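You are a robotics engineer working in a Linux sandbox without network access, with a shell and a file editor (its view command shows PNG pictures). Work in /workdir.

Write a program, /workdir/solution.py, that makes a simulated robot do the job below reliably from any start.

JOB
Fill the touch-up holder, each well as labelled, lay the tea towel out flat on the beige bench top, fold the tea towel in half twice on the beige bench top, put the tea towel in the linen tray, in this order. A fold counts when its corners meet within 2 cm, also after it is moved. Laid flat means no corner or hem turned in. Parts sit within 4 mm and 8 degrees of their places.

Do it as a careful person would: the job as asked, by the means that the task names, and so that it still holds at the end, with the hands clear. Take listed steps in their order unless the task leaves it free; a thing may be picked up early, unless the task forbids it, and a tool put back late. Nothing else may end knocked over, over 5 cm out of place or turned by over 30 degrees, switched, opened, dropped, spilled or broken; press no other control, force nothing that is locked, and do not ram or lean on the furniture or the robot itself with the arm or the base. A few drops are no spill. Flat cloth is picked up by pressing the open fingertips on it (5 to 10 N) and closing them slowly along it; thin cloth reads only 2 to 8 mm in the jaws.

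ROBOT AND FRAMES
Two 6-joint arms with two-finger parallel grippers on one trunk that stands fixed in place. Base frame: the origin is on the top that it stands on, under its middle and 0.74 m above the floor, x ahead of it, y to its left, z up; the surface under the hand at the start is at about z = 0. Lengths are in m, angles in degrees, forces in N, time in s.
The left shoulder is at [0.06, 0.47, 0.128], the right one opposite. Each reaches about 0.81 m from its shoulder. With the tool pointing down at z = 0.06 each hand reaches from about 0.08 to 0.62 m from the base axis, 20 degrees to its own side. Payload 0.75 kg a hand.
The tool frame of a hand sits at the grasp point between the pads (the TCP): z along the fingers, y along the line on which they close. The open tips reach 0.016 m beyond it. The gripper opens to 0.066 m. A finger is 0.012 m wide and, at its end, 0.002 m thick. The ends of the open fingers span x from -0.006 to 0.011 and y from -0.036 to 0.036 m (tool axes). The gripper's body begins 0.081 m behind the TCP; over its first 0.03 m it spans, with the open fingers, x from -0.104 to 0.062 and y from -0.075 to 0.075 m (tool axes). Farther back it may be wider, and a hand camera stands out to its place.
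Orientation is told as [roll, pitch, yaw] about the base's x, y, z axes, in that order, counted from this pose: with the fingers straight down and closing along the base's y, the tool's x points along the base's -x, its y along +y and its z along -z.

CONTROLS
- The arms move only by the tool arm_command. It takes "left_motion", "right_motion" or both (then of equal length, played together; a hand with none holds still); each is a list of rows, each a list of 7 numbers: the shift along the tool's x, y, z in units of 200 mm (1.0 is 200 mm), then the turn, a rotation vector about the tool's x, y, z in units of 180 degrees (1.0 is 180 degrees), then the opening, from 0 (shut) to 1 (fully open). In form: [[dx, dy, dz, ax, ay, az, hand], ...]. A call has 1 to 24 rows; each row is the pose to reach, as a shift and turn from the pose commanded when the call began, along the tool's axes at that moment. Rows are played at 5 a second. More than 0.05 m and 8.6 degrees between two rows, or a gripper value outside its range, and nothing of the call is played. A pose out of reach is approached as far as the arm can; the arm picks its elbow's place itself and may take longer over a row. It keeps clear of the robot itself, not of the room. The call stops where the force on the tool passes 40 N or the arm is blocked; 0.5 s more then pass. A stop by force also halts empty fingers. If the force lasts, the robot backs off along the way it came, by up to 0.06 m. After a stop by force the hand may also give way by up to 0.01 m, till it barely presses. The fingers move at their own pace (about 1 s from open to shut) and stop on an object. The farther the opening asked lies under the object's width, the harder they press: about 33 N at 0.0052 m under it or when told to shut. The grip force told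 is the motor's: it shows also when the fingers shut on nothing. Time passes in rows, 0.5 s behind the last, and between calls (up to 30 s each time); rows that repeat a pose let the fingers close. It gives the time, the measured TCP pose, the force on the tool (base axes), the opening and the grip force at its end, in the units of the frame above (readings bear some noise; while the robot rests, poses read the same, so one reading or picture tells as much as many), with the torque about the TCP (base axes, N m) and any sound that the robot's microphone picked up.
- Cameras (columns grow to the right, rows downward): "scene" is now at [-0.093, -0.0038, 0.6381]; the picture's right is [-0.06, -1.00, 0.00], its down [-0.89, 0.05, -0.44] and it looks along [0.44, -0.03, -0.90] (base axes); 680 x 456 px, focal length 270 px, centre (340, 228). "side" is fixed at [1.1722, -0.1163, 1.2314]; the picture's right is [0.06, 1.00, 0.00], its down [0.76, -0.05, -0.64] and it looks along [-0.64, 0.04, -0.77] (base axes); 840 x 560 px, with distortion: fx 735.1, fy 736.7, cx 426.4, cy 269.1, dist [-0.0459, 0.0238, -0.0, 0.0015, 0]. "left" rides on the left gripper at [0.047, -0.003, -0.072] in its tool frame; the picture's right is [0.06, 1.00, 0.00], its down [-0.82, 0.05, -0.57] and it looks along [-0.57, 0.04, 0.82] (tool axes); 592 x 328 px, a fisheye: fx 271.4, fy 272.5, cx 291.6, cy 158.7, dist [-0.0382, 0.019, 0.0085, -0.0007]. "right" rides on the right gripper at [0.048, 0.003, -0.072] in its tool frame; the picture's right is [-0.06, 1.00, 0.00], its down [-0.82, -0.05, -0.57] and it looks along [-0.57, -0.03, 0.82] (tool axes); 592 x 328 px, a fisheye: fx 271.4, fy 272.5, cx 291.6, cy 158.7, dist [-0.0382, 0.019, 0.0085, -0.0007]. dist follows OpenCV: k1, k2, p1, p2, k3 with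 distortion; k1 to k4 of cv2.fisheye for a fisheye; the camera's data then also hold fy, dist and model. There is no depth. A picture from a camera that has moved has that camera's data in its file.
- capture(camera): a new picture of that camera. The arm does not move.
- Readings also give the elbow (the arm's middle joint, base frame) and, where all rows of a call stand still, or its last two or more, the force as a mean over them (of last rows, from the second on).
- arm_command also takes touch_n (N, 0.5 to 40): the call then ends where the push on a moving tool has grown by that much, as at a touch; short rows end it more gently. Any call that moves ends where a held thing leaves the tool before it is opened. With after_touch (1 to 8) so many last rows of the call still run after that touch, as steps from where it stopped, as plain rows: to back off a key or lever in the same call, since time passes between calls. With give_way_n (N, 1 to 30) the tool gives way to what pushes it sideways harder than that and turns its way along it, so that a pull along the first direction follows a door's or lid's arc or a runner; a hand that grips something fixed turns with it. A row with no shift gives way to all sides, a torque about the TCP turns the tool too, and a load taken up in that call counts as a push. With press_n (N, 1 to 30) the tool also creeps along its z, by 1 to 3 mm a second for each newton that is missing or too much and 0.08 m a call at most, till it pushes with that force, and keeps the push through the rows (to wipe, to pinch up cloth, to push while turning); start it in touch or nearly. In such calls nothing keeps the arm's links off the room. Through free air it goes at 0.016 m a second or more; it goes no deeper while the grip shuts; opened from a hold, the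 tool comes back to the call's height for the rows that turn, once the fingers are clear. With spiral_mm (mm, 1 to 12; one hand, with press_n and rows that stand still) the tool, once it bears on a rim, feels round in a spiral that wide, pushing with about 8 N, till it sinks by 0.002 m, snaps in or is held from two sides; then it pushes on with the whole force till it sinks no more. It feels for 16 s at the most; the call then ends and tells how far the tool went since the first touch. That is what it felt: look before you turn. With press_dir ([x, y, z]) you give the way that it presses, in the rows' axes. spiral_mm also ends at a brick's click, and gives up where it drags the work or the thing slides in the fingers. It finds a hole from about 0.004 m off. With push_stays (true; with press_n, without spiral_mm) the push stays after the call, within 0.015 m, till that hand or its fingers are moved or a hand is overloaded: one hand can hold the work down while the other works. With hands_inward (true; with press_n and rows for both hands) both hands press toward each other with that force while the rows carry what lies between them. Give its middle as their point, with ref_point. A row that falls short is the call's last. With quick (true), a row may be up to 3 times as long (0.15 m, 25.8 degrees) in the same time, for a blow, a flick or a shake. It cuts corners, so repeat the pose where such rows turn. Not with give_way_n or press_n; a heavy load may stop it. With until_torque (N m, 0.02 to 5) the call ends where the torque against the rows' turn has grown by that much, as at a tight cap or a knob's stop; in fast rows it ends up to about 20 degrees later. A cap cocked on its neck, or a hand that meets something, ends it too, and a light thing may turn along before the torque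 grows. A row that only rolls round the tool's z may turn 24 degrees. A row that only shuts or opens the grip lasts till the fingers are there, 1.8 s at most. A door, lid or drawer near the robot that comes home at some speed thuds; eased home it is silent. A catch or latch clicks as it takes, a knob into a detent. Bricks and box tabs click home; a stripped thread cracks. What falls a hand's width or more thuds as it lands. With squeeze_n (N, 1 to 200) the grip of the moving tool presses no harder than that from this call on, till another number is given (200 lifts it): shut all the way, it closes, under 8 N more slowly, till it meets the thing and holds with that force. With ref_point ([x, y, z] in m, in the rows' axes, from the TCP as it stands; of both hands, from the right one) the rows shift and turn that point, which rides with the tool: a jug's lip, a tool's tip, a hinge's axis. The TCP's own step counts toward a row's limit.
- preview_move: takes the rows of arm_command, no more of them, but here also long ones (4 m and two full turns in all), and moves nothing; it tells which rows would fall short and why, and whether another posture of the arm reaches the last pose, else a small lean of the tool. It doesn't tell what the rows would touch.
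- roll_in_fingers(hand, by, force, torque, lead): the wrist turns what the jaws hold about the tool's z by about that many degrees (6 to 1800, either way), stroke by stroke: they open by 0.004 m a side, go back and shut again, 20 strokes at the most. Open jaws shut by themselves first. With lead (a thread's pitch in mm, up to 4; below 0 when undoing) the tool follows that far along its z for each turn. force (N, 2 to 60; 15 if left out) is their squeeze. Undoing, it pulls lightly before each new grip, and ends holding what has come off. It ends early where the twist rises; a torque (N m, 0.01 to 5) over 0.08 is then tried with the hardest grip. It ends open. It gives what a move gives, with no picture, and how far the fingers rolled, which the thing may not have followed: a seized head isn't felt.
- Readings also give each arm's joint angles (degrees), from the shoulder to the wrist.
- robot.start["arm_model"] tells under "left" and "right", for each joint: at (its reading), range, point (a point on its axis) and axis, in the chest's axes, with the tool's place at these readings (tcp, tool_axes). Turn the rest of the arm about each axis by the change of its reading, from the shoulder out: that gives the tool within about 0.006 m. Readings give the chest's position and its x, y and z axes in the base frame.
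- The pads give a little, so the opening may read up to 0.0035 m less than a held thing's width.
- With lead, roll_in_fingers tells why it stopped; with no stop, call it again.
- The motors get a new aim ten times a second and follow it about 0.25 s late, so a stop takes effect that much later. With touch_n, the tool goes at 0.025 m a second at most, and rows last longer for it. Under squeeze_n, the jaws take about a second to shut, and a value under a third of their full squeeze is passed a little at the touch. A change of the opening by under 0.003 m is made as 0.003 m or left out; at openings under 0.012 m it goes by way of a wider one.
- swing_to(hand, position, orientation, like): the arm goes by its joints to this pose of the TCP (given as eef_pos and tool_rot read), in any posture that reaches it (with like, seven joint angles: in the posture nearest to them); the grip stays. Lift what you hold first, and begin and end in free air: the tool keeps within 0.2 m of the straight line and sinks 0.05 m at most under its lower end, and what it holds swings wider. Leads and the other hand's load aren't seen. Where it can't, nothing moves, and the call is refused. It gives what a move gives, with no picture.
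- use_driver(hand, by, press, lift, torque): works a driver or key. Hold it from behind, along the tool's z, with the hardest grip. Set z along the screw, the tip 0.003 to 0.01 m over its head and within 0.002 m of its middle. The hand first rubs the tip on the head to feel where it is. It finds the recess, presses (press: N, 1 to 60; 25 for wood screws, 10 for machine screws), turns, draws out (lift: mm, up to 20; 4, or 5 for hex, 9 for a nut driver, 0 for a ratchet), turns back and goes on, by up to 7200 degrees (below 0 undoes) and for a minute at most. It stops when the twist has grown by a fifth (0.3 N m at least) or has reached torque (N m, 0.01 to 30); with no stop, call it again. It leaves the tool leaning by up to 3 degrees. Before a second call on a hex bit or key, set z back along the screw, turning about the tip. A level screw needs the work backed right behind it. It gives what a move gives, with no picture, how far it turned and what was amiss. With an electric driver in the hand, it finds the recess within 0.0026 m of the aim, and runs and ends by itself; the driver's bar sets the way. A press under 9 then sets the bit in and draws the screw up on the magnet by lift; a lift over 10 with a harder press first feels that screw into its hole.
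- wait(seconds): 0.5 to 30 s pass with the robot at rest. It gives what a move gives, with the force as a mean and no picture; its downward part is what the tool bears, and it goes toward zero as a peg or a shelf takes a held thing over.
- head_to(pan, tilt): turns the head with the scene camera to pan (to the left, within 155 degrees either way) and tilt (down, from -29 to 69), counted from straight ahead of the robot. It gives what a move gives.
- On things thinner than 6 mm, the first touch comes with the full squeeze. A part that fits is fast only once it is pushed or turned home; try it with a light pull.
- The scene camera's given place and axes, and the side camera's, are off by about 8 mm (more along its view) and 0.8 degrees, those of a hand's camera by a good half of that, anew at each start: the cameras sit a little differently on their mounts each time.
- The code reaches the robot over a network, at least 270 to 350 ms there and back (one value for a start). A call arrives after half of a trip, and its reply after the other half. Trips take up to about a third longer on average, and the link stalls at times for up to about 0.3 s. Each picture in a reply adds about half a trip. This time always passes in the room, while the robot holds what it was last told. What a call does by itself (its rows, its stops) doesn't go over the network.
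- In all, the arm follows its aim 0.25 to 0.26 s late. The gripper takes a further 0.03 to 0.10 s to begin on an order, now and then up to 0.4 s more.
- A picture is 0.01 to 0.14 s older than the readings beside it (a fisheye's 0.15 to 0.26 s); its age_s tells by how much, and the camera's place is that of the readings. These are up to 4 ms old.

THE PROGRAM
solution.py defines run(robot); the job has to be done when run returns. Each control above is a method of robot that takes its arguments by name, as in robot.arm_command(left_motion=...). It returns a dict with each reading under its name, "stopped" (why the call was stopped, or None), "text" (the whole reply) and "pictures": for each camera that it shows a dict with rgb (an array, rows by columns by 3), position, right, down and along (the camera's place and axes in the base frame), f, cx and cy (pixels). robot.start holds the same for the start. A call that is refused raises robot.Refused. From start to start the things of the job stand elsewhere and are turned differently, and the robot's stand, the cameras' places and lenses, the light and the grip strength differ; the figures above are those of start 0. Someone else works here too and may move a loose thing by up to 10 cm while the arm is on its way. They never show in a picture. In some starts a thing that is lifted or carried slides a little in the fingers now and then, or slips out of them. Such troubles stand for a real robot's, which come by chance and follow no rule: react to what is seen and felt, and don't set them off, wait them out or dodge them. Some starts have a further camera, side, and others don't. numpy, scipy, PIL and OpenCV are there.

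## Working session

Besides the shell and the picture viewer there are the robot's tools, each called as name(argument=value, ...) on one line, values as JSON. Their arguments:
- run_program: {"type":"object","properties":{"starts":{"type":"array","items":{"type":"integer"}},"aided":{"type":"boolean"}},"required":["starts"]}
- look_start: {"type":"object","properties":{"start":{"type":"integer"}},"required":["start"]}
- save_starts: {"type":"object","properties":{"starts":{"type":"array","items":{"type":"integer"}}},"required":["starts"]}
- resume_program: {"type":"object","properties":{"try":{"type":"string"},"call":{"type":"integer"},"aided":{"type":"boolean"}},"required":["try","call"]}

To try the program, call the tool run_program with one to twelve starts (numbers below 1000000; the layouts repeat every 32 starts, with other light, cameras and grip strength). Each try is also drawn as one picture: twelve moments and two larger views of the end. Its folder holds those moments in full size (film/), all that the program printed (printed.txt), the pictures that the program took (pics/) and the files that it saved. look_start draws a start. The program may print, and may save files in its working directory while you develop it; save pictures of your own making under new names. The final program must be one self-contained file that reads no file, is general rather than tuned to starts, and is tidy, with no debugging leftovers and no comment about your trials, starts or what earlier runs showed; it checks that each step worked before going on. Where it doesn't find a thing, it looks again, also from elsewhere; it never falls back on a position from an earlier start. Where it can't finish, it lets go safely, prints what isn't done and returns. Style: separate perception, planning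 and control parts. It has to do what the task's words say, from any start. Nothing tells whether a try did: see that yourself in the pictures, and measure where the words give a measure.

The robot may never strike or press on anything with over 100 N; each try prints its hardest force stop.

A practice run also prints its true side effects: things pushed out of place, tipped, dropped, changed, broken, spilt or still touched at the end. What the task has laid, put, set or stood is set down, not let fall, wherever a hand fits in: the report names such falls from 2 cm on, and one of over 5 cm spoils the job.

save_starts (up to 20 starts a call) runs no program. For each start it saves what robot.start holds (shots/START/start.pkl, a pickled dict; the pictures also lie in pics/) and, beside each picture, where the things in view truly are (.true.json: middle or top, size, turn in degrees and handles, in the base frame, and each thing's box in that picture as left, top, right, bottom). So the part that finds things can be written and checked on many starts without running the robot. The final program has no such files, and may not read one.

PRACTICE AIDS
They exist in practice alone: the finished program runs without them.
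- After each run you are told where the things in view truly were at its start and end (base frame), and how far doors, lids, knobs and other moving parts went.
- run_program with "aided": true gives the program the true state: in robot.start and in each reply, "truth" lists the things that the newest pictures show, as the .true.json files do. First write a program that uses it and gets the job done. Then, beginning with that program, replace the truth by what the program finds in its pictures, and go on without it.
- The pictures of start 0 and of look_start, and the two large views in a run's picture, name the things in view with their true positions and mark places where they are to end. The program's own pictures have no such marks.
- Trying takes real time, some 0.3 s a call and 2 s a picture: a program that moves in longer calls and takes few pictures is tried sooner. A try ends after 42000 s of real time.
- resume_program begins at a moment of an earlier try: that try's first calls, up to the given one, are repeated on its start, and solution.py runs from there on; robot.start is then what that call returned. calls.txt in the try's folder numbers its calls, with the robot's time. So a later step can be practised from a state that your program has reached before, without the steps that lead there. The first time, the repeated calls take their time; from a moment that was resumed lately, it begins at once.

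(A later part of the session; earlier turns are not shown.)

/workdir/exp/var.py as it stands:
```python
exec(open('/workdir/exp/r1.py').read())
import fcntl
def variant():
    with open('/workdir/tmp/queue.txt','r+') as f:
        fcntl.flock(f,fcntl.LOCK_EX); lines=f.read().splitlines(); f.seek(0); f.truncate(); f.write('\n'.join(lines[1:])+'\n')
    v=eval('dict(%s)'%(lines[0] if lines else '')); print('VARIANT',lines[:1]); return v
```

```bash
cd /workdir/dev; sed -i "s/last\['j'+k\]=re.search(r'\\\\\[.\*\\\\\]',s)\[0\]/last['j'+k]=(re.search(r'\\\\[.*\\\\]',s) or [0])[0]/" t91.py; python3 t91.py '078*' '079*' '08[0-7]*' | cut -c1-230; echo; sed -n '/^\[576 /,/^\[650 /p' ../runs/088_start33/log.txt | cut -c1-220 | grep -v "tray\|survey "
```

```text
 080_start3 25 top-bot near [-2.  2.] far [-6.  1.] len 429 [436. 149.] shortfall 6 L 1 5.5 0 -0.17/-0.14/9 R 3 -4.8 SHUT [0.0048, 0.0044]
 081_start3 25 top-bot near [-2.  1.] far [-5.  1.] len 430 [436. 148.] shortfall 6 L 10 2.0 [-9.8 -2. ] 0.44/-0.13/10 R 11 1.2 SHUT [0.0048, 0.0027]
 082_start34 524 top-bot near [11. -1.] far [ 5. -1.] len 416 [439. 151.] shortfall 8 3.4 gap 0.046 L 5 3.2 [-10.3   0.5] 0.08/-0.46/7 R 2 -2.0 SHUT [0.0026, 0.0029]
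 082_start34 601 top-bot near [11. -0.] far [-10.   5.] len 410 [434. 154.] shortfall 15 8.0 gap 0.046 L 1 2.0 [3.3 5.3] 0.25/0.01/9 R 2 -2.0 SHUT [0.0036, 0.0034]
 082_start37 488 top-bot near [-5.  4.] far [ 6. 18.] len 423 [450. 151.] shortfall 10 10.4 gap 0.054 L 6 4.2 [-9.8  3.1] 0.26/-0.24/7 R 2 -1.2 SHUT [0.0024, 0.003]
 082_start37 572 top-bot near [-2. -6.] far [ -3. -17.] len 421 [441. 149.] shortfall 8 7.8 gap 0.054 L 1 2.2 [0.6 5.7] 0.27/0.33/9 R 3 -2.5 SHUT [0.0022, 0.0064]
 082_start37 630 top-bot near [2. 6.] far [ 3. 16.] len 423 [442. 151.] shortfall 8 10.1 gap 0.054 L 5 0.0 [-11.4   0.8] 0.28/-0.32/7 R 2 0.0 SHUT [0.0026, 0.003]
 082_start37 714 top-bot near [2. 7.] far [ 2. 16.] len 422 [446. 148.] shortfall 8 7.1 gap 0.054 L 2 2.2 [-0.8  1.9] 0.36/-0.31/7 R 1 0.0 SHUT [0.0024, 0.0034]
 082_start37 763 top-bot near [2. 6.] far [ 2. 16.] len 406 [433. 154.] shortfall 12 12.0 gap 0.054 L 1 1.2 [1.9 4.7] 0.30/-0.37/8 R 2 0.2 SHUT [0.0051, 0.0035]
 082_start38 563 top-bot near [1. 4.] far [1. 2.] len 410 [433. 153.] shortfall 16 3.2 gap 0.046 L 1 1.0 [1.1 3. ] 0.06/-0.37/8 R 1 -2.0 SHUT [0.0057, 0.0034]
 082_start40 586 top-bot near [2. 0.] far [4. 3.] len 417 [434. 148.] shortfall 14 3.2 gap 0.054 L 5 0.2 [-14.8  -1.4] -0.05/-0.43/9 R 2 -2.0 SHUT [0.0051, 0.0055]
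 082_start43 663 top-bot near [-2.  3.] far [1. 3.] len 431 [440. 148.] shortfall 8 -4.4 gap 0.046 L 4 -0.5 [-10.2  -0.7] 0.39/0.23/8 R 2 1.5 SHUT [0.0066, 0.003]
 082_start52 520 top-bot near [-2.  4.] far [3. 2.] len 415 [439. 152.] shortfall 16 1.6 gap 0.046 L 5 3.0 [-9.7 -0.3] 0.49/-0.35/8 R 2 -2.0 SHUT [0.0087, 0.0038]
 082_start54 597 top-bot near [10.  2.] far [ 13. -20.] len 421 [447. 152.] shortfall 18 2.3 gap 0.046 L 2 0.8 [-4.8  1.8] 0.65/0.40/10 R 1 -0.8 SHUT [0.0019, 0.0028]
 082_start54 651 top-bot near [10.  2.] far [  4. -12.] len 399 [421. 156.] shortfall 15 5.1 gap 0.046 L 1 0.5 [6.1 6.6] 0.56/-0.03/10 R 1 -1.3 SHUT [0.0025, 0.0028]
 082_start54 693 top-bot near [13.  4.] far [  4. -11.] len 395 [421. 158.] shortfall 13 -3.2 gap 0.046 L 5 1.0 [-9.5 -1.1] 0.27/0.24/11 R 1 0.2 SHUT [0.0025, 0.0037]
 082_start54 768 top-bot near [13.  3.] far [-8.  4.] len 374 [408. 163.] shortfall 14 -3.8 gap 0.046 L 2 -0.5 [ 1.3 -0.2] 0.34/0.50/10 R 2 1.0 SHUT [0.0028, 0.0028]
 084_start39 524 top-bot near [-3. -1.] far [ 0. -1.] len 423 [434. 146.] shortfall 13 2.7 gap 0.048 L 2 0.7 [-3.4  0.9] 0.30/-0.48/8 R 1 -2.5 SHUT [0.0024, 0.0032]
 084_start39 576 top-bot near [-3. -2.] far [-1. -0.] len 413 [415. 155.] shortfall 23 -3.7 gap 0.048 L 1 1.0 [5.7 6.5] -0.57/0.04/8 R 2 0.7 SHUT [0.0064, 0.004]

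[576 1050] strip TRUE [[532, 40, 1], [532, 39, 3], [107, 63, 3], [104, 65, 1]] 01 2 32 4 03 429 12 426 02 426 13 429 open 0.51 top 0.01
[576 1050]   size [438. 145.] shortfall 11 turn -3.5 [ 0.3139 -0.0154]
[576 1050]    fold plan 54 22 [ 0.375 -0.015] [array([ 25., -94.]), array([ 10., -94.])] room [0.051, 0.098] [0.043, 0.067] margin [0.09, 0.18]
[579 1058]   line left [-3.2 -1.6]
[580 1058]   line right [ 2.6 -3. ]
[580 1058]   CENTRE beside line 2.9 gap 0.048
[581 1058]   line left [-3.2 -1.6]
[586 1067]    level left 1.78/1.32/9 0.19/-0.83/9 0.28/0.34/10 at [0.3173 0.0386 0.004 ]
[587 1067]   ASTRIDE left 3.5 want 1.0 by joints [2.2 8.1]
[595 1079]    level left 1.86/1.37/9 0.09/-1.17/6 0.18/0.51/9 0.18/-0.26/10 at [0.317  0.0477 0.0039]
[596 1079]   ASTRIDE left 5.2 want 1.0 by joints [ 1.4 -1. ]
[603 1090]    level left 1.96/1.65/8 0.36/-0.84/7 0.36/-0.05/9 at [0.3099 0.0467 0.0039]
[604 1090]   ASTRIDE left 0.7 want 1.0 by joints [-5.6  0.4]
[605 1090]   line right [3.1 1.4]
[607 1095]    stopped: stopped in row 1 (right hand): the force on the tool changed by as much as was asked; the commanded pose now lies on the row's line, as far along as the tool got
[611 1101]    level right 0.57/1.73/4 0.47/0.60/8 -0.23/-1.39/8 -0.13/-0.13/9 at [ 0.3118 -0.0702  0.0033]
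[612 1101]   ASTRIDE right -4.2 want -1.0 by joints [-3.3  4.4]
[619 1112]    level right 1.62/1.15/10 -0.06/-0.75/6 0.04/0.34/12 at [ 0.3051 -0.0713  0.0032]
[620 1112]   ASTRIDE right 0.0 want -1.0 by joints [3.3 2.9]
[621 1119]    stopped: stopped in row 12 (left hand): the held thing left the tool; the commanded pose is now the measured one
[622 1123]   SHUT [0.0025, 0.0037]
[623 1123] pinched TRUE [[510, 40, 1], [510, 39, 3], [121, 62, 3], [115, 61, 1]] 01 2 32 6 03 396 12 390 02 390 13 396 open 0.46 top 0.025
[627 1130] TROUBLE the fold's line was not pinched evenly and through all layers
[628 1130] trouble TRUE [[506, 48, 1], [506, 47, 3], [116, 62, 3], [110, 61, 1]] 01 2 32 6 03 396 12 390 02 390 13 396 open 0.47 top 0.029
[632 1140] holder search [0.072 0.426 0.   ] 0.0 0.3880521059036255
[632 1140]   holder fit [-0.7 -0.   0.3] [ 0.02 -0.01 -1.38] fits 9 of 119 hold 0.0
[632 1140] STEP folds 1 TRUE [[506, 48, 1], [506, 47, 3], [116, 62, 3], [110, 61, 1]] 01 2 32 6 03 396 12 390 02 390 13 396 open 0.47 top 0.029
[632 1140]   head size [412. 153.] shortfall 14 area 0.060 [ 0.3053 -0.0161] lane -0.089
[636 1154]    stopped: stopped in row 1 (left hand): the force on the tool changed by as much as was asked; the commanded pose now lies on the row's line, as far along as the tool got
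[638 1158]    stopped: stopped in row 1 (right hand): the force on the tool changed by as much as was asked; the commanded pose now lies on the row's line, as far along as the tool got
[645 1172] holder search [0.072 0.426 0.   ] 0.0 0.3874717950820923
[645 1172]   holder fit [ 1.2 -4.  -2.9] [-0.02 -0.02  1.09] fits 5 of 119 hold 1.0
[645 1172] STEP folds 1 TRUE [[516, 47, 1], [515, 46, 3], [116, 65, 3], [110, 64, 1]] 01 2 32 6 03 406 12 399 02 400 13 405 open 0.48 top 0.025
[645 1172]   head size [423. 151.] shortfall 14 area 0.062 [ 0.3096 -0.0158] lane -0.089
[647 1177] strip TRUE [[516, 47, 1], [515, 46, 3], [116, 65, 3], [110, 64, 1]] 01 2 32 6 03 406 12 399 02 400 13 405 open 0.48 top 0.025
[647 1177]   size [413. 152.] shortfall 13 turn -2.5 [ 0.3111 -0.0143]
[647 1177]    fold plan 54 22 [ 0.375 -0.015] [array([15., 87.]), array([ 10., -93.])] room [0.025, 0.098] [0.016, 0.067] margin [0.07, 0.21]
[651 1190]   line left [-6.8  2.5]
[652 1190]   line right [8.4 6.6]
[652 1190]   CENTRE beside line 7.6 gap 0.048
[653 1190]   line left [-6.8  2.5]
[655 1195]    stopped: stopped in row 1 (left hand): the force on the tool changed by as much as was asked; the commanded pose now lies on the row's line, as far along as the tool got
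[657 1198]    level left -0.77/-1.18/5 -0.28/0.39/9 at [0.3124 0.0432 0.0033]
[658 1198]   ASTRIDE left 1.0 want 1.0 by joints [4.6 4. ]
[659 1198]   line right [5.9 5.1]
[661 1203]    stopped: stopped in row 1 (right hand): the force on the tool changed by as much as was asked; the commanded pose now lies on the row's line, as far along as the tool got
[663 1206]    level right 0.43/1.48/6 0.13/-0.15/9 at [ 0.3037 -0.0696  0.0032]
[664 1206]   ASTRIDE right -1.0 want -1.0 by joints [0.1 3.4]
[665 1218]   SHUT [0.005, 0.0047]
[666 1218] pinched TRUE [[489, 53, 1], [489, 53, 3], [142, 80, 3], [136, 79, 1]] 01 2 32 6 03 354 12 348 02 348 13 354 open 0.44 top 0.025
[674 1233]    pull [0.114 0.119 0.121] [3.2 4.8 8.4] 0.0045 0.0035
[675 1233] fold_hang TRUE [[464, 74, 38], [468, 55, 29], [456, 39, 23], [453, 28, 7]] 01 21 32 20 03 57 12 21 02 39 13 38 open 0.07 top 0.237
[675 1233]    tips [array([0.4599, 0.0457, 0.2213]), array([ 0.4584, -0.0761,  0.2214])] from left tip [186. 193. 198. 215.]
[677 1237] fold_out TRUE [[646, 67, 45], [649, 59, 45], [650, 45, 30], [645, 31, 16]] 01 9 32 20 03 46 12 21 02 27 13 41 open 0.07 top 0.243
[677 1237]    tips [array([0.6386, 0.0465, 0.2302]), array([ 0.6366, -0.0746,  0.2301])]
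[678 1239]      lay [638.  45. 196.] [637. -77. 194.] want z 190 0.0045 0.0035
[679 1241]      lay [638.  46. 138.] [637. -75. 135.] want z 136 0.0045 0.0035
[680 1243]      lay [637.  47.  80.] [635. -75.  78.] want z 82 0.0045 0.0035
[681 1245]      lay [585.  49.  51.] [582. -79.  51.] want z 79 0.0032 0.0035
[682 1246]      lay [533.  49.  76.] [531. -79.  77.] want z 75 0.0032 0.0035
[683 1248]      lay [482.  49.  70.] [480. -79.  70.] want z 66 0.0032 0.0035
[684 1250]      lay [433.  49.  60.] [431. -79.  59.] want z 58 0.0032 0.0035
[685 1252]      lay [388.  50.  30.] [386. -79.  28.] want z 27 0.0035 0.0035
[686 1253]      lay [372.  49.  18.] [370. -80.  17.] want z 17 0.0035 0.0035
[687 1253] fold_down TRUE [[556, 64, 1], [560, 61, 5], [559, 41, 1], [567, 37, 1]] 01 6 32 9 03 29 12 20 02 23 13 25 open 0.26 top 0.034
[694 1271] holder search [0.072 0.426 0.   ] 0.0 0.3874654173851013
[694 1271]   holder fit [ 1.3 -4.5 -3.3] [-0.01 -0.02  0.95] fits 6 of 119 hold 1.0
[694 1271] STEP folds 2 TRUE [[554, 64, 1], [559, 61, 5], [558, 41, 1], [566, 37, 1]] 01 7 32 9 03 30 12 20 02 23 13 25 open 0.28 top 0.019
[694 1271]   head size [226. 172.] shortfall 18 area 0.036 [ 0.461 -0.024] lane -0.089
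[696 1276] packet TRUE [[554, 64, 1], [559, 61, 5], [558, 41, 1], [566, 37, 1]] 01 7 32 9 03 30 12 20 02 23 13 25 open 0.28 top 0.019
[696 1276]   size [226. 168.] shortfall 14 turn -4.8 [ 0.4601 -0.0201]
[701 1289]    stopped: stopped in row 1 (right hand): the force on the tool changed by as much as was asked; the commanded pose now lies on the row's line, as far along as the tool got
[703 1292]    under [-7.  -1.4  1.5]
[705 1297]   scooped 0.0043
[707 1302] carry TRUE [[487, 46, 89], [501, 49, 92], [482, 58, 79], [481, 39, 74]] 01 15 32 20 03 18 12 25 02 16 13 29 open 0.1 top 0.274
[710 1310]      lay [ 610. -474.  192.] want z 209 0.0037
[711 1312]      lay [ 546. -475.  214.] want z 209 0.0037
[712 1314]      lay [ 511. -474.  195.] want z 194 0.0037
[713 1315]      lay [ 479. -473.  162.] want z 159 0.0037
[714 1317]      lay [ 457. -473.  125.] want z 125 0.0037
[715 1318]      lay [ 423. -471.  104.] want z 102 0.0037
[716 1320]      lay [ 362. -468.   58.] want z 56 0.0037
[717 1322]      lay [ 326. -466.   24.] want z 22 0.0037
[723 1331] holder search [0.072 0.426 0.   ] 0.0 0.3872579336166382
[723 1331]   holder fit [ 0.9 -5.2 -3.3] [-0.   -0.03 -0.37] fits 7 of 119 hold 1.0
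[723 1331] STEP folds 2 TRUE [[489, -378, 7], [490, -379, 9], [484, -379, 5], [499, -393, 5]] 01 2 32 21 03 18 12 7 02 5 13 17 open 0.27 top 0.024
[723 1331]   head size [241. 168.] shortfall 22 area 0.037 [ 0.3979 -0.4706] lane -0.091
[725 1336] packet TRUE [[489, -378, 7], [490, -379, 9], [484, -379, 5], [499, -393, 5]] 01 2 32 21 03 18 12 7 02 5 13 17 open 0.27 top 0.024
[725 1336]   size [239. 167.] shortfall 12 turn 6.4 [ 0.3961 -0.469 ]
[726 1341] DONE
[727 1341] end TRUE [[489, -378, 7], [490, -379, 9], [484, -379, 5], [499, -393, 5]] 01 2 32 21 03 18 12 7 02 5 13 17 open 0.27 top 0.024
```

```bash
cd /workdir/dev; cat ms2.py; python3 ms2.py 088 4 32:315,361,406,452 43:346,400,445,492 52:321,369,415,459 && echo ok
```

```text
import cv2,glob,numpy as np,sys,pickle
from util import montage, mkview
import sol
from sol import *
ims=[]
for spec in sys.argv[3:]:
    s,cs=spec.split(':')
    for c in cs.split(','):
        f=glob.glob('/workdir/runs/%s_start%s/v%04d_survey*'%(sys.argv[1],s,int(c)))[0]
        d=pickle.load(open(glob.glob('/workdir/runs/%s_start%s/d%04d_survey*'%(sys.argv[1],s,int(c)))[0],'rb'))
        im=cv2.imread(f)[...,::-1].copy()
        H,W=im.shape[:2]
        im=cv2.resize(im,None,fx=1.16,fy=1.16,interpolation=cv2.INTER_CUBIC)
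        for i,p in enumerate(d['truth']):
            r=(H-1-(p[0]-0)/0.002)*1.16; cc=(W-1-(p[1]+0.72)/0.002)*1.16
            cv2.circle(im,(int(cc),int(r)),3,(255,0,255),1); cv2.putText(im,str(i),(int(cc)+4,int(r)),0,0.4,(255,0,255),1)
        im=im[70:350,145:495].copy(); cv2.putText(im,s+' '+c,(3,14),0,0.5,(255,255,0),1); ims.append(im)
montage(ims,int(sys.argv[2]))
ok
```

View /workdir/tmp/a.png

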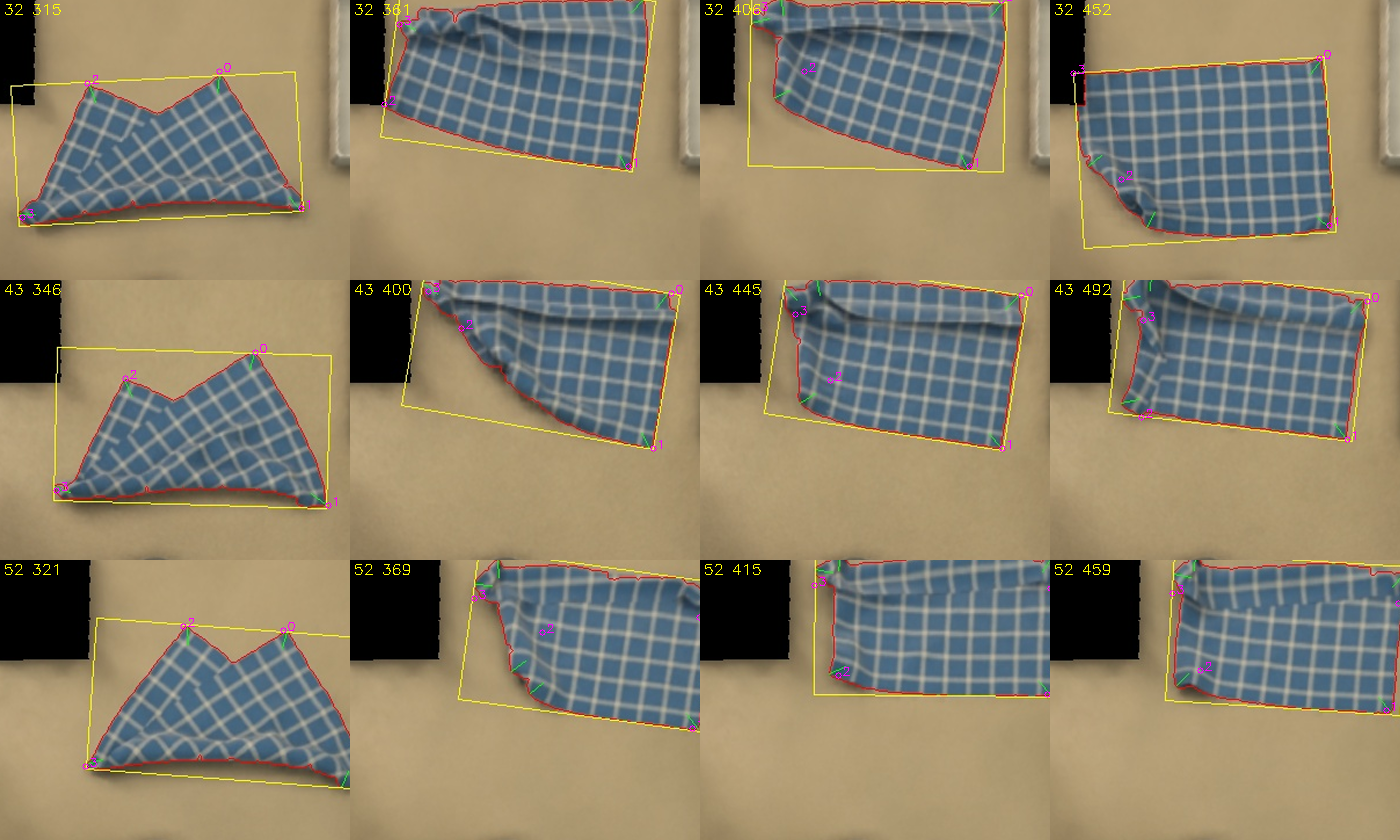

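```bash
cd /workdir/dev; python3 ms2.py 088 4 40:349,395,436,485,530 54:359,406,457,510,553 38:435,486,533 39:463,511,560 && echo ok
```

```text
ok
```

View /workdir/tmp/a.png

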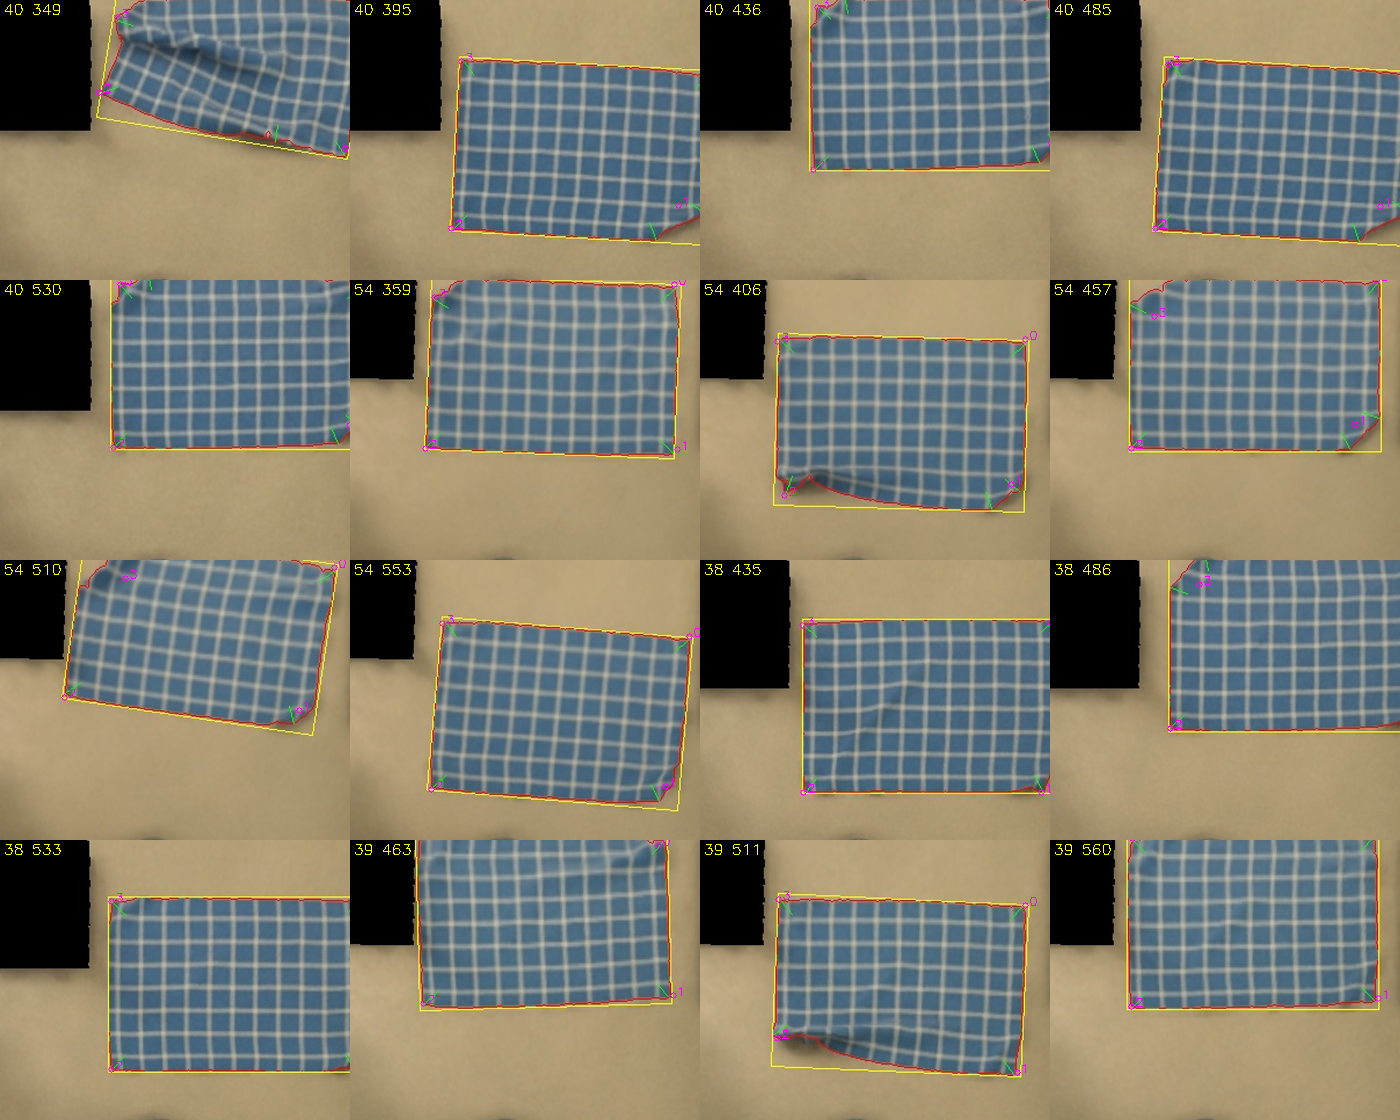

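```bash
cd /workdir; grep -l "let_go\|unpinch\|release" exp/*.py; cat exp/h1.py exp/g1.py | head -70; cat dev/mh.py; ls runs/088_start54 | grep held
```

```text
exp/e11.py
exp/e12.py
exp/e13.py
exp/e16.py
exp/e17.py
exp/e32.py
exp/e36.py
exp/e38.py
exp/tw2.py
exp/tw3.py
exp/tw4.py
exp/tw9.py
def run(robot):
    rig=Rig(robot); holder,bench=set_up(rig)
    stock=Stock([a.kinematics for a in rig.arms],holder,bench)
    job=TowelJob(rig,stock); S=job.spreading; hands=job.hands
    try:
        cloth=job.watch.survey(); show('survey',draw_cloth(cloth,cloth.tips()))
        tips=[t for t in cloth.tips() if S.pinch_pose(rig.right,t,S.EAR_PINCHES[0],False)]
        mid=cloth.points.mean(axis=0); tip=min(tips,key=lambda t:0.3*t.p[0]+0.5*t.p[1]-length(t.p-mid)); arm=rig.right
        S.take(arm,tip,False)
        for i in range(3):
            span=S.take_lowest(arm)
            hands.carry_pair(plan_spread(hands.room,hands.both(),span),speed=0.2,rest=2); side_shot(rig,'spread'); show('spreadhead',rig.capture('scene').rgb)
            if i<2: S.drop_end(arm); arm=rig.other(arm)
        S.lay_diagonal(); hands.park(*rig.arms)
        cloth=job.watch.survey(); show('diagonal',draw_cloth(cloth,cloth.tips(),marks=corners())); long_hems(cloth)
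    except Trouble as t:
        log('TROUBLE',t); print(t); side_shot(rig,'trouble'); job.withdraw()
exec(open('/workdir/exp/var.py').read())
def plan_one(k,room,fold,centre,along,end):
    lay=fold_frames(fold,end,*fold.tilts[0]); hanging=moved(lay[0],0.012*UP); best=None
    for cost,pose in pinch_poses(k,room,at(centre,0.001),along,fold.gap):
        for way in (along,-along):
            base=edge_frame(centre,0.001,way)
            lift=[raised(base,0.03),raised(base,hanging.p[2]),hanging]
            hold=relative(base,pose)
            route=[compose(f,hold) for f in [base]+in_steps([base]+lift+lay,0.08)]
            if room.for_route(k,route)>LEAST_ROOM: return pose,base,in_steps(lift[:2]),in_steps(lift[1:]),in_steps(lay)
def run(robot):
    rig,job=resume(robot,'/workdir/runs/073_start3/d0043_cal.pkl',1); V=variant(); DEV['lenient']=True
    hands,watch,arm=job.hands,job.watch,rig.right
    rough=watch.survey().slab()
    cloth=watch.from_above(arm,rough,0.28,0.005); slab=cloth.slab(); show('strip',draw_cloth(cloth,slab=slab,marks=corners())); tell('strip'); log(slab,'true y',corners()[:,1].mean())
    gap=V.get('gap',0.054); fold=Fold(0.224-gap/2,0,gap,None,[V.get('tilts',(30,30))])
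    centre=slab.centre+V.get('off',(0,0)); along=direction(heading(slab.along)+np.radians(V.get('skew',0)))
    pose,base,up,over,lay=plan_one(arm.kinematics,hands.room,fold,centre,along,np.array([0.27,hands.room.lane-0.07]))
    hands.go_to(arm,moved(pose,HOVER*UP),gap); hands.touch_exactly(arm,pose); hands.level(arm,V.get('press',7)); hands.shut([arm],V.get('press',7))
    base=Pose(at(arm.tip,0.001),base.R); hold=relative(base,arm.pose); log('SHUT',arm.gap,arm.tip); side_shot(rig,'pinched')
    hands.rise([arm],HOVER); side_shot(rig,'risen'); log(arm.gap)
    hands.carry({arm:[compose(f,hold) for f in up]},V.get('speed',0.1),rest=3); side_shot(rig,'hang')
    hands.carry({arm:[compose(f,hold) for f in over]},0.1,rest=3); side_shot(rig,'over')
    hands.lay({arm:[compose(f,hold) for f in lay]}); side_shot(rig,'down')
    hands.slip_off(arm); hands.park(arm); job.folds=2
    if V.get('stow'):
        job.STEPS=4
        try: job.run()
        except Trouble as t: print('END',t)
    else: job.folding.inspect_packet(watch.survey().slab(),0.0)
    side_shot(rig,'end')
import sys,glob,cv2,numpy as np
sys.path.insert(0,'/workdir/dev')
from util import montage
# usage: mh.py run,run cols cellwidth y0,y1,x0,x1 filters
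W=int(sys.argv[3]); ims=[]; y0,y1,x0,x1=map(int,sys.argv[4].split(',')); fl=sys.argv[5:]
for run in sys.argv[1].split(','):
  for d in sorted(glob.glob('/workdir/runs/'+run+'*')):
    for f in sorted(glob.glob(d+'/v*.jpg')):
        n=f.split('/')[-1]
        if fl and not any(n[6:].startswith(k) for k in fl): continue
        im=cv2.imread(f)
        if 'side' in n: im=np.clip(im[y0:y1,x0:x1]*1.2,0,255).astype(np.uint8)
        s=W/im.shape[1]; im=cv2.resize(im,None,fx=s,fy=s,interpolation=cv2.INTER_AREA if s<1 else cv2.INTER_CUBIC)
        cv2.putText(im,d.split('start')[-1]+' '+n[1:-4],(3,14),0,0.4,(0,255,255),1); ims.append(im)
print(len(ims)); montage(ims,int(sys.argv[2]),bgr=True)
d0053_held.pkl
d0055_held.pkl
d0057_held.pkl
d0076_held.pkl
d0078_held.pkl
d0080_held.pkl
d0096_held.pkl
d0098_held.pkl
d0100_held.pkl
d0117_held.pkl
d0119_held.pkl
d0121_held.pkl
d0136_held.pkl
d0138_held.pkl
d0140_held.pkl
d0157_held.pkl
d0159_held.pkl
d0161_held.pkl
d0177_held.pkl
d0179_held.pkl
d0181_held.pkl
d0198_held.pkl
d0200_held.pkl
d0202_held.pkl
d0218_held.pkl
d0220_held.pkl
d0222_held.pkl
v0310_held_left.jpg
v0311_held_right.jpg
v0350_held_left.jpg
v0351_held_right.jpg
v0400_held_left.jpg
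v0401_held_right.jpg
v0449_held_left.jpg
v0450_held_right.jpg
v0501_held_left.jpg
v0502_held_right.jpg
v0547_held_left.jpg
v0548_held_right.jpg
v0592_held_left.jpg
v0593_held_right.jpg
```

```bash
cd /workdir/dev; python3 mh.py 088_start54 4 350 130,430,110,440 held_left held_right && for s in 54 40; do grep -E "TAKE|  tip |laid TRUE|STEP|pull" ../runs/088_start$s/log.txt | sed -n '/STEP/,$p' | cut -c1-150 | sed 's/Pinch(.*)//; s/ head corner.*//' | sed -n '5,48p'; break; done
```

```text
14
[316 530] STEP folds 0 TRUE [[411, -178, 1], [141, -281, 6], [359, 76, 1], [174, 186, 1]] 01 289 32 215 03 434 12 418 02 259 13 468 open 0.59 top 0.02
[318 534]   tip left [0.1814 0.1846] angle 95 corner 3 off [ 7. -1.] z 1
[326 548]   TAKE left  gap 0.0022 lean 0
[328 552]   tip right [ 0.4113 -0.1643] angle 95 corner 0 off [ 3. -4.] z 1
[335 569]   TAKE right  gap 0.0031 lean 0
[341 579]    pull [0.348 0.353 0.36  0.365] [13.1 18.7 21.9 26.8] 0.0025 0.004
[349 592] laid TRUE [[489, -273, 25], [248, -293, 1], [245, 140, 5], [481, 110, 20]] 01 243 32 238 03 383 12 433 02 480 13 466 open 0.88 top 0.057
[359 606] STEP folds 0 TRUE [[531, -289, 1], [247, -294, 1], [248, 140, 5], [510, 124, 1]] 01 284 32 263 03 414 12 434 02 514 13 494 open 0.96 top 0.0
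[367 628]   tip left [0.2537 0.1373] angle 102 corner 2 off [ 6. -3.] z 5
[375 644]   TAKE left  gap 0.0022 lean 0
[377 649]   tip right [ 0.237  -0.2734] angle 103 corner 1 off [ 5. -2.] z 1
[385 664]   TAKE right  gap 0.0022 lean 0
[390 672]    pull [0.352 0.36  0.365] [14.5 16.  20.6] 0.0022 0.0022
[399 690] laid TRUE [[437, -290, 1], [192, -270, 28], [192, 124, 24], [435, 136, 1]] 01 247 32 244 03 426 12 394 02 482 13 474 open 0.89 top 0.052
[406 705] STEP folds 0 TRUE [[437, -291, 1], [186, -267, 1], [168, 125, 2], [434, 136, 1]] 01 252 32 266 03 427 12 392 02 495 13 473 open 0.94 top 0.0
[414 725]   tip left [0.4387 0.1316] angle 109 corner 3 off [ 5. -4.] z 1
[421 738]   TAKE left  gap 0.0022 lean 0
[423 741]   tip right [ 0.4493 -0.2797] angle 112 corner 0 off [ 3. -4.] z 1
[435 763]   TAKE right  gap 0.0025 lean 0
[440 772]    pull [0.354 0.357 0.362] [10.7 17.5 22.9] 0.0022 0.0025
[448 784] laid TRUE [[497, -257, 20], [289, -257, 1], [245, 130, 4], [492, 109, 21]] 01 209 32 248 03 366 12 390 02 462 13 419 open 0.9 top 0.056
[457 798] STEP folds 0 TRUE [[539, -293, 8], [290, -257, 1], [249, 129, 4], [477, 89, 1]] 01 252 32 232 03 387 12 388 02 512 13 393 open 0.98 top 0.01
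[465 819]   tip left [0.4931 0.1274] angle 139 corner 3 off [16. 38.] z 1
[475 837]   TAKE left  gap 0.0022 lean 0
[477 840]   tip right [ 0.5496 -0.2746] angle 110 corner 0 off [ 5. -3.] z 8
[486 856]   TAKE right  gap 0.0022 lean 0
[492 866]    pull [0.343 0.352 0.359 0.366] [16.5 17.  19.9 23.1] 0.0022 0.0022
[500 879] laid TRUE [[488, -262, 33], [281, -243, 1], [295, 164, 4], [495, 73, 1]] 01 210 32 220 03 337 12 407 02 469 13 382 open 0.83 top 0.063
[510 893] STEP folds 0 TRUE [[527, -306, 1], [279, -247, 1], [303, 158, 4], [507, 53, 1]] 01 255 32 229 03 360 12 406 02 515 13 377 open 0.94 top 0.02
[512 900]   tip left [0.3088 0.1552] angle 110 corner 2 off [ 6. -3.] z 4
[520 919]   TAKE left  gap 0.0019 lean 0
[522 923]   tip right [ 0.2547 -0.2291] angle 145 corner 1 off [-13.   2.] z 1
[532 943]   TAKE right  gap 0.0028 lean 0
[537 951]    pull [0.336 0.342 0.347] [13.3 16.6 22. ] 0.0019 0.0028
[546 969] laid TRUE [[410, -315, 5], [208, -273, 26], [190, 113, 28], [429, 109, 1]] 01 207 32 241 03 424 12 386 02 482 13 442 open 0.85 top 0.056
[553 984] STEP folds 0 TRUE [[407, -315, 5], [149, -274, 1], [143, 129, 4], [429, 110, 1]] 01 261 32 287 03 426 12 403 02 517 13 475 open 0.98 top 0.0
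[561 1003]   tip left [0.4325 0.1067] angle 108 corner 3 off [ 4. -3.] z 1
[568 1018]   TAKE left  gap 0.0022 lean 0
[570 1021]   tip right [ 0.4216 -0.3062] angle 110 corner 0 off [ 5. -2.] z 6
[577 1036]   TAKE right  gap 0.0031 lean 0
[583 1046]    pull [0.352 0.357 0.363 0.367] [13.1 18.4 22.8 28.1] 0.0022 0.0025
[591 1058] laid TRUE [[500, -268, 27], [277, -270, 1], [244, 133, 5], [487, 110, 20]] 01 225 32 245 03 378 12 404 02 476 13 435 open 0.88 top 0.055
```

View /workdir/tmp/a.png

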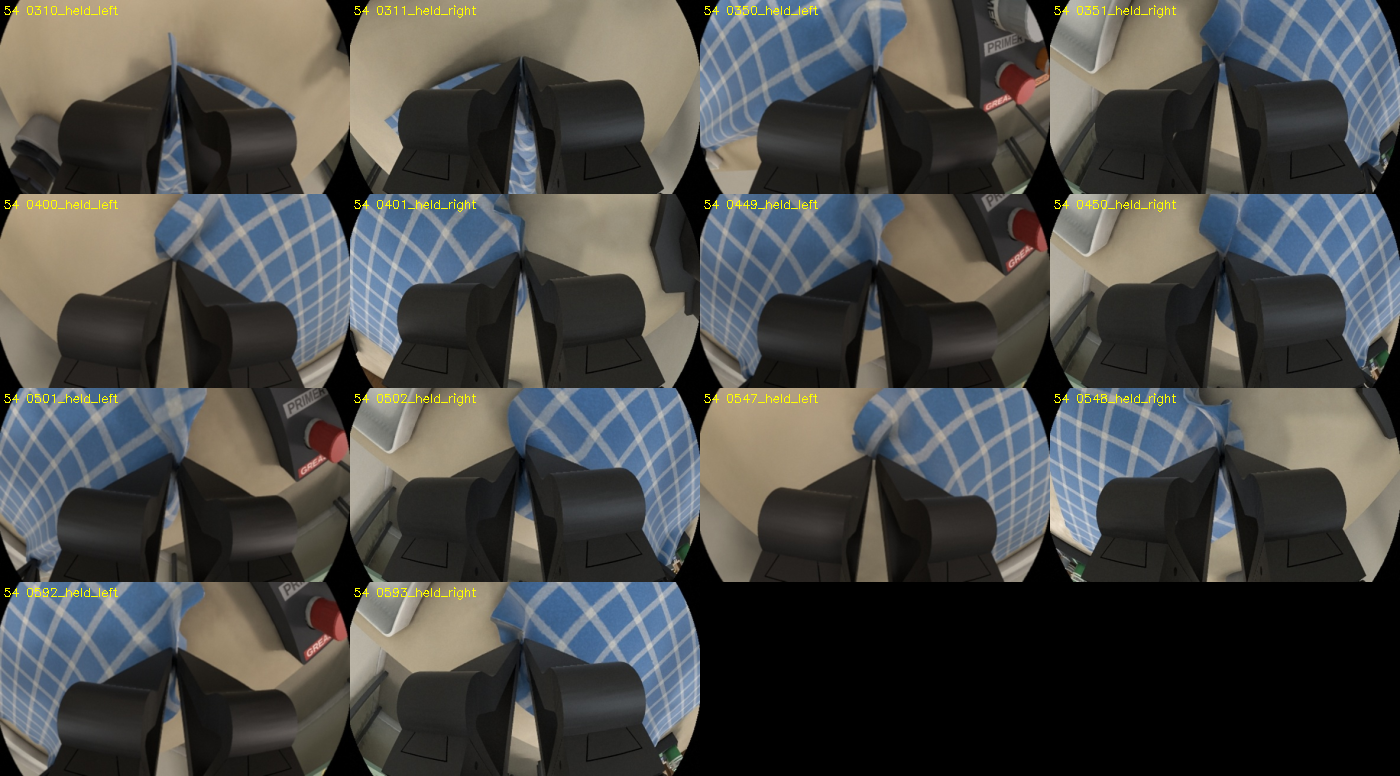

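```bash
cd /workdir; for f in e11 e12 e13 e16 e17 e32 e36 e38 tw9; do echo "== $f"; grep -n -A7 "def release\|def let_go\|def unpinch" exp/$f.py | cut -c1-190 | head -14; grep -n "let_go\|release" exp/$f.py | cut -c1-170 | head -3; done; ls notes* 2>/dev/null
```

```text
== e11
18:    release(rig,[a]); take(rig,a,i)
25:    release(rig,[L,R]); park(rig,L,R); snap(rig,'end')
== e12
17:            e=corners()[i]-at(t,0); log('   after release: along, back, z',(np.array([e[:2]@e1,e[:2]@back,e[2]])*1000).round())
== e13
10:    settle(rig,{a:at(tip(a),0.004) for a in rig.arms}); release(rig,[L,R]); park(rig,L,R); c=snap(rig,'flat'); dump('flat',view_state(rig.overview()))
== e16
5:    d=bis(c,0); p=slow_pinch(rig,R,c[0]+0.02*d,d,0.046,'B0'); slow_release(rig,R,p,0.025,'B0')
6:    d=bis(c,3); p=slow_pinch(rig,L,c[3]+0.045*d,d,0.066,'D3'); slow_release(rig,L,p,0.025,'D3')
7:    u=unit(c[3]-c[2]); p=slow_pinch(rig,L,c[2]+0.045*u+0.012*unit(c[1]-c[2]),u,0.066,'C2'); slow_release(rig,L,p,0.025,'C2')
== e17
9:        rig.grip([L,R],0.06,rows=6); rig.travel({a:[raised(a.aim,0.08)] for a in rig.arms},speed=0.1); report(rig,'released')
== e32
4:    release3(rig,n); park(rig,L); v=np.array([0.10,-0.08]); shove(rig,R,mid-0.09*n,v); mid=mid+v; shot(rig,'shoved')
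== e36
26:    log('  low',[a.tip for a in arms]); hands.let_go(arms); hands.park(*arms); show(name+'laid',draw_cloth(w.from_head())[:,100:500]); quality(name+' laid')
== e38
24:    hands.let_go(rig.arms); hands.park(*rig.arms); hshot(rig,'end')
== tw9
2:def release2(rig,n,gap=0.04):
3-    for a in rig.arms: rig.regain_command(a)
4-    rig.travel({a:[Pose(a.aim.p+0.010*UP,a.aim.R)] for a in rig.arms},speed=0.01,gap=gap)
5-    rig.travel({a:[Pose(a.aim.p-0.035*a.aim.R[:,2]+at(0.008*n,0),a.aim.R),Pose(a.aim.p-0.08*a.aim.R[:,2]+0.03*UP,a.aim.R)] for a in rig.arms},speed=0.05)
6-def spine_from_above(rig,a,guess,n,name):
7-    K=a.kinematics; R=pointing_down(heading(n)-np.pi/2 if abs(wrap(heading(n)-np.pi/2-K.azimuth(guess)))<np.pi/2 else heading(n)+np.pi/2)
8-    g=looking_at(at(guess,0.0),R,0.17); s=lifted(K,a.aim,0.12); rig.move(a,s,*joint_way(K,s,raised(g,0.13)),g,gap=FULL_GAP,rest=2); rig.regain_command(a)
9-    v=rig.look(a); show(name,v.rgb[0:280,100:490]); ch,col,m=cloth_chart(v,guess,0.12,0.001,z=0.008); P=ch.places[largest_patch(m)]-guess
--
46:def release3(rig,n,gap=0.04):
47-    for a in rig.arms: rig.regain_command(a)
48-    for a in rig.arms:
49-        b=rig.other(a); out=unit((tip(a)-tip(b))*[1,1,0])
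50-        rig.move(a,Pose(a.aim.p+0.012*UP,a.aim.R),speed=0.01,gap=gap); hshow(rig,a,a.side+'open'); spread('open %.3f'%a.gap)
2:def release2(rig,n,gap=0.04):
46:def release3(rig,n,gap=0.04):
53:def release3(rig,n,gap=0.04):
```

```bash
cd /workdir; cat src/40_control.py; grep -n "def tool_at" -A32 src/10_geometry.py; cat exp/resume.py
```

```text
# ======================================================================================
# Control: moving the arms and taking pictures
# ======================================================================================

ROW_TIME = 0.2
MAX_ROWS = 24
MAX_STEP = 0.045
MAX_TURN = np.radians(8.0)


class Trouble(Exception):
    """A step could not be done."""


class Arm:
    """One arm's latest readings and the pose that it was last told to take."""

    def __init__(self, side, reply):
        self.side = side
        self.kinematics = Kinematics(side)
        self.note(reply)
        self.command, self.command_known = self.read, False
        self.told_gap = min(self.gap, FULL_GAP)
        self.mount = None

    def note(self, reply):
        def reading(name):
            return np.array(reply[self.side + "_" + name], float)

        R = Rotation.from_euler("xyz", reading("tool_rot"), degrees=True).as_matrix() @ FINGERS_DOWN
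        self.read = Pose(reading("eef_pos"), R)
        self.angles = reading("joint angles")
        self.joints = self.kinematics.from_readings(self.angles)
        self.gap = float(reading("finger_gap"))
        self.force, self.torque = reading("contact_force"), reading("ft_torque")

    @property
    def pose(self):
        """Where the tool truly is."""
        return self.kinematics.true_pose(self.read, self.joints)

    @property
    def aim(self):
        """Where the tool would truly be if it followed its command exactly."""
        return self.kinematics.true_pose(self.command, self.kinematics.inverse(self.command))

    @property
    def tip(self):
        return tip_of(self.pose)

    @property
    def down(self):
        """The way down in the axes of the next call's rows."""
        return (-UP @ self.command.R).tolist()

    def parts(self):
        return arm_parts(self.kinematics, self.joints + self.kinematics.joint_errors, self.gap)

    def rows(self, poses, gaps):
        steps = [relative(self.command, pose) for pose in poses]
        return [[*(step.p / 0.2).tolist(), *(Rotation.from_matrix(step.R).as_rotvec() / np.pi).tolist(),
                 float(np.clip(gap / FULL_GAP, 0, 1))] for step, gap in zip(steps, gaps)]


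def timed(routes, speed):
    """Poses, one a row, along routes of equally many corners that are to be travelled together."""
    def rows_needed(a, b):
        return max(length(b.p - a.p) / min(speed * ROW_TIME, MAX_STEP), length(turn_between(a.R, b.R)) / MAX_TURN)

    needs = np.max([[rows_needed(a, b) for a, b in zip(route, route[1:])] for route in routes], axis=0)
    reached = np.append(0.0, np.cumsum(needs + 1e-6))
    count = int(np.ceil(reached[-1]))
    places = np.interp(np.arange(1, count + 1) / count * reached[-1], reached, np.arange(len(reached)))
    legs = np.minimum(places.astype(int), len(needs) - 1)
    return [[blend(route[leg], route[leg + 1], place - leg) for leg, place in zip(legs, places)] for route in routes]


def shortfall_in(reply):
    """The most by which a row of a call was out of reach; nil if none was."""
    notes = [str(value) for key, value in reply.items() if "out of reach" in key]
    return max([1e-4 * len(notes), *map(float, re.findall(r"short by ([\d.]+) m", " ".join(notes)))])


class Rig:
    """The robot's controls, in true poses."""

    def __init__(self, robot):
        self.robot = robot
        self.left, self.right = self.arms = [Arm(side, robot.start) for side in ("left", "right")]
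        self.head_mount = Pose(np.zeros(3), np.eye(3))
        self.bench_colours = defaultdict(list)
        DEV['robot'] = robot; DEV['rig'] = self  # dev

    def call(self, control, **arguments):
        DEV['calls'] += 1  # dev
        try:
            reply = getattr(self.robot, control)(**arguments)
        except self.robot.Refused as refusal:
            log('   REFUSED', control, refusal)  # dev
            raise Trouble(f"the robot refused a call: {refusal}") from None
        if "left_eef_pos" in reply:
            for arm in self.arms:
                arm.note(reply)
        DEV['t'] = reply.get('t', DEV['t']); DEV['reply'] = reply  # dev
        if reply.get('truth'): DEV.setdefault('truth', {}).update({t['name']: t for t in reply['truth']})  # dev
        if reply['stopped']: log('   stopped:', reply['stopped'])  # dev
        return reply

    def play(self, tracks, gaps, **options):
        """Plays each arm's poses (as read) with its openings; returns why it stopped early, if it did."""
        count = len(next(iter(tracks.values())))
        size = int(np.ceil(count / np.ceil(count / MAX_ROWS)))
        for first in range(0, count, size):
            part = slice(first, first + size)
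            motions = {arm.side + "_motion": arm.rows(poses[part], gaps[arm][part]) for arm, poses in tracks.items()}
            reply = self.call("arm_command", **motions, **options)
            short = shortfall_in(reply)
            stopped = reply["stopped"] or ("out of reach" if short > 0.012 else None)
            if short: log('   SHORT', [v for k, v in reply.items() if 'out of reach' in k])  # dev
            for arm, poses in tracks.items():
                arm.command, arm.told_gap = poses[part][-1], gaps[arm][part][-1]
                arm.command_known &= not short
                if stopped or "press_n" in options:
                    arm.command, arm.command_known = arm.read, False
            if stopped:
                return stopped
        return None

    def travel(self, routes, speed=0.22, gap=None, rest=0, **options):
        """Takes each arm through its true poses; rest rows at the end stand still."""
        tracks = timed([[arm.command] + [arm.kinematics.read_pose(pose) for pose in route]
                        for arm, route in routes.items()], speed)
        tracks = {arm: track + track[-1:] * rest for arm, track in zip(routes, tracks)}
        gaps = {arm: [arm.told_gap if gap is None else gap] * len(track) for arm, track in tracks.items()}
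        return self.play(tracks, gaps, **options)

    def move(self, arm, *route, **options):
        return self.travel({arm: route}, **options)

    def shift(self, arm, offset, **options):
        """Moves the command by an offset in base axes."""
        aim = arm.aim
        return self.move(arm, Pose(aim.p + offset, aim.R), **options)

    def home_in(self, arm, goal, **options):
        """Moves so that the tool itself comes to the goal, if it trails its command as it does now."""
        aim, pose = arm.aim, arm.pose
        return self.move(arm, Pose(goal.p + aim.p - pose.p, aim.R @ pose.R.T @ goal.R), **options)

    def grip(self, arms, gap, rows=1, **options):
        """Takes the fingers to a gap, evenly over some rows."""
        gaps = {arm: np.linspace(min(arm.gap, FULL_GAP), gap, rows + 1)[1:] for arm in arms}
        return self.play({arm: [arm.command] * rows for arm in arms}, gaps, **options)

    def swing(self, arm, pose):
        """Goes to a nearby pose by the joints, which also makes the command known again."""
        read = arm.kinematics.read_pose(pose)
        orientation = Rotation.from_matrix(read.R @ FINGERS_DOWN).as_euler("xyz", degrees=True)
        stopped = self.call("swing_to", hand=arm.side, position=read.p.tolist(), orientation=orientation.tolist(),
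                            like=arm.angles.tolist())["stopped"]
        arm.command, arm.command_known = (arm.read, False) if stopped else (read, True)
        return stopped

    def regain_command(self, arm):
        if not arm.command_known:
            with contextlib.suppress(Trouble):
                self.swing(arm, arm.aim)

    def capture(self, camera):
        return View(self.call("capture", camera=camera)["pictures"][camera])

    def _balanced(self, view, camera, bare_bench):
        """Sets a view's colours by the bench in it if that lies bare, or else by the camera's earlier pictures."""
        earlier = self.bench_colours[camera]
        bench = bench_colour_in(view) if bare_bench or not earlier else None
        if bench is None:
            bench = np.median(earlier or [BENCH_COLOUR], axis=0)
        else:
            earlier.append(bench)
        balance(view, bench)
        DEV['view'] = view  # dev
        return view

    def glance(self, arm, bare_bench):
        """A picture from an arm's hand camera, with its own fingers marked as in the way."""
        view = self.capture(arm.side)
        view.pose = compose(arm.pose, arm.mount or relative(arm.read, view.given))
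        block(view, [placed(arm.pose, part) for part in finger_parts(arm.gap)], margin=4)
        return self._balanced(view, arm.side, bare_bench)

    def look(self, arm, bare_bench=True):
        """The same with the other arm marked too."""
        view = self.glance(arm, bare_bench)
        block(view, self.other(arm).parts())
        return view

    def overview(self, bare_bench=True):
        """A picture from the head camera, with the arms marked as in the way."""
        view = self.capture("scene")
        view.pose = compose(view.given, self.head_mount)
        block(view, self.left.parts() + self.right.parts())
        return self._balanced(view, "scene", bare_bench)

    def other(self, arm):
        return self.right if arm is self.left else self.left
109:def tool_at(tip, R):
110-    return Pose(np.asarray(tip, float) - R @ FINGERTIP, R)
111-
112-
113-def moved(pose, offset):
114-    return Pose(pose.p + offset, pose.R)
115-
116-
117-def yaw_of(R):
118-    """The yaw that an orientation has once its fingers are brought straight down."""
119-    axis = np.cross(R[:, 2], -UP)
120-    return heading(-(turn(unit(axis) * np.arctan2(length(axis), -R[2, 2])) @ R)[:, 0])
121-
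122-
123-class Kinematics:
124-    """One arm's joints, and the fixed errors between its readings and its true pose."""
125-
126-    UPPER_ARM = np.array([0.06, 0.0, 0.30])
127-    FOREARM = 0.30
128-    HAND = 0.20
129-    LIMITS = np.radians([[-175, 175], [-104, 70], [2, 178], [-175, 175], [-105, 126], [-175, 175]])
130-
131-    def __init__(self, side):
132-        self.mirror = 1.0 if side == "right" else -1.0
133-        self.shoulder = np.array([0.06, -0.47 * self.mirror, 0.128])
134-        self.joint_errors = np.zeros(6)
135-
136-    def from_readings(self, degrees):
137-        m = self.mirror
138-        return np.radians(np.delete(degrees, 2)) * [m, 1, 1, m, 1, m]
139-
140-    def links(self, q):
141-        """The elbow, the wrist and the tool pose."""
def load_cal(rig,path):
    d=pickle.load(open(path,'rb'))
    for a,(j,m) in zip(rig.arms,d['arms']): a.kinematics.joint_errors=j; a.mount=Pose(*m)
    rig.head_mount=Pose(*d['head_mount']) if 'head_mount' in d else relative(rig.capture('scene').given,Pose(*d['head']))
    return Pose(*d['holder']),d['bench']
def save_cal(rig,holder,bench):
    dump('cal', dict(arms=[(a.kinematics.joint_errors, tuple(a.mount)) for a in rig.arms], head_mount=tuple(rig.head_mount), holder=tuple(holder), bench=bench))
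```

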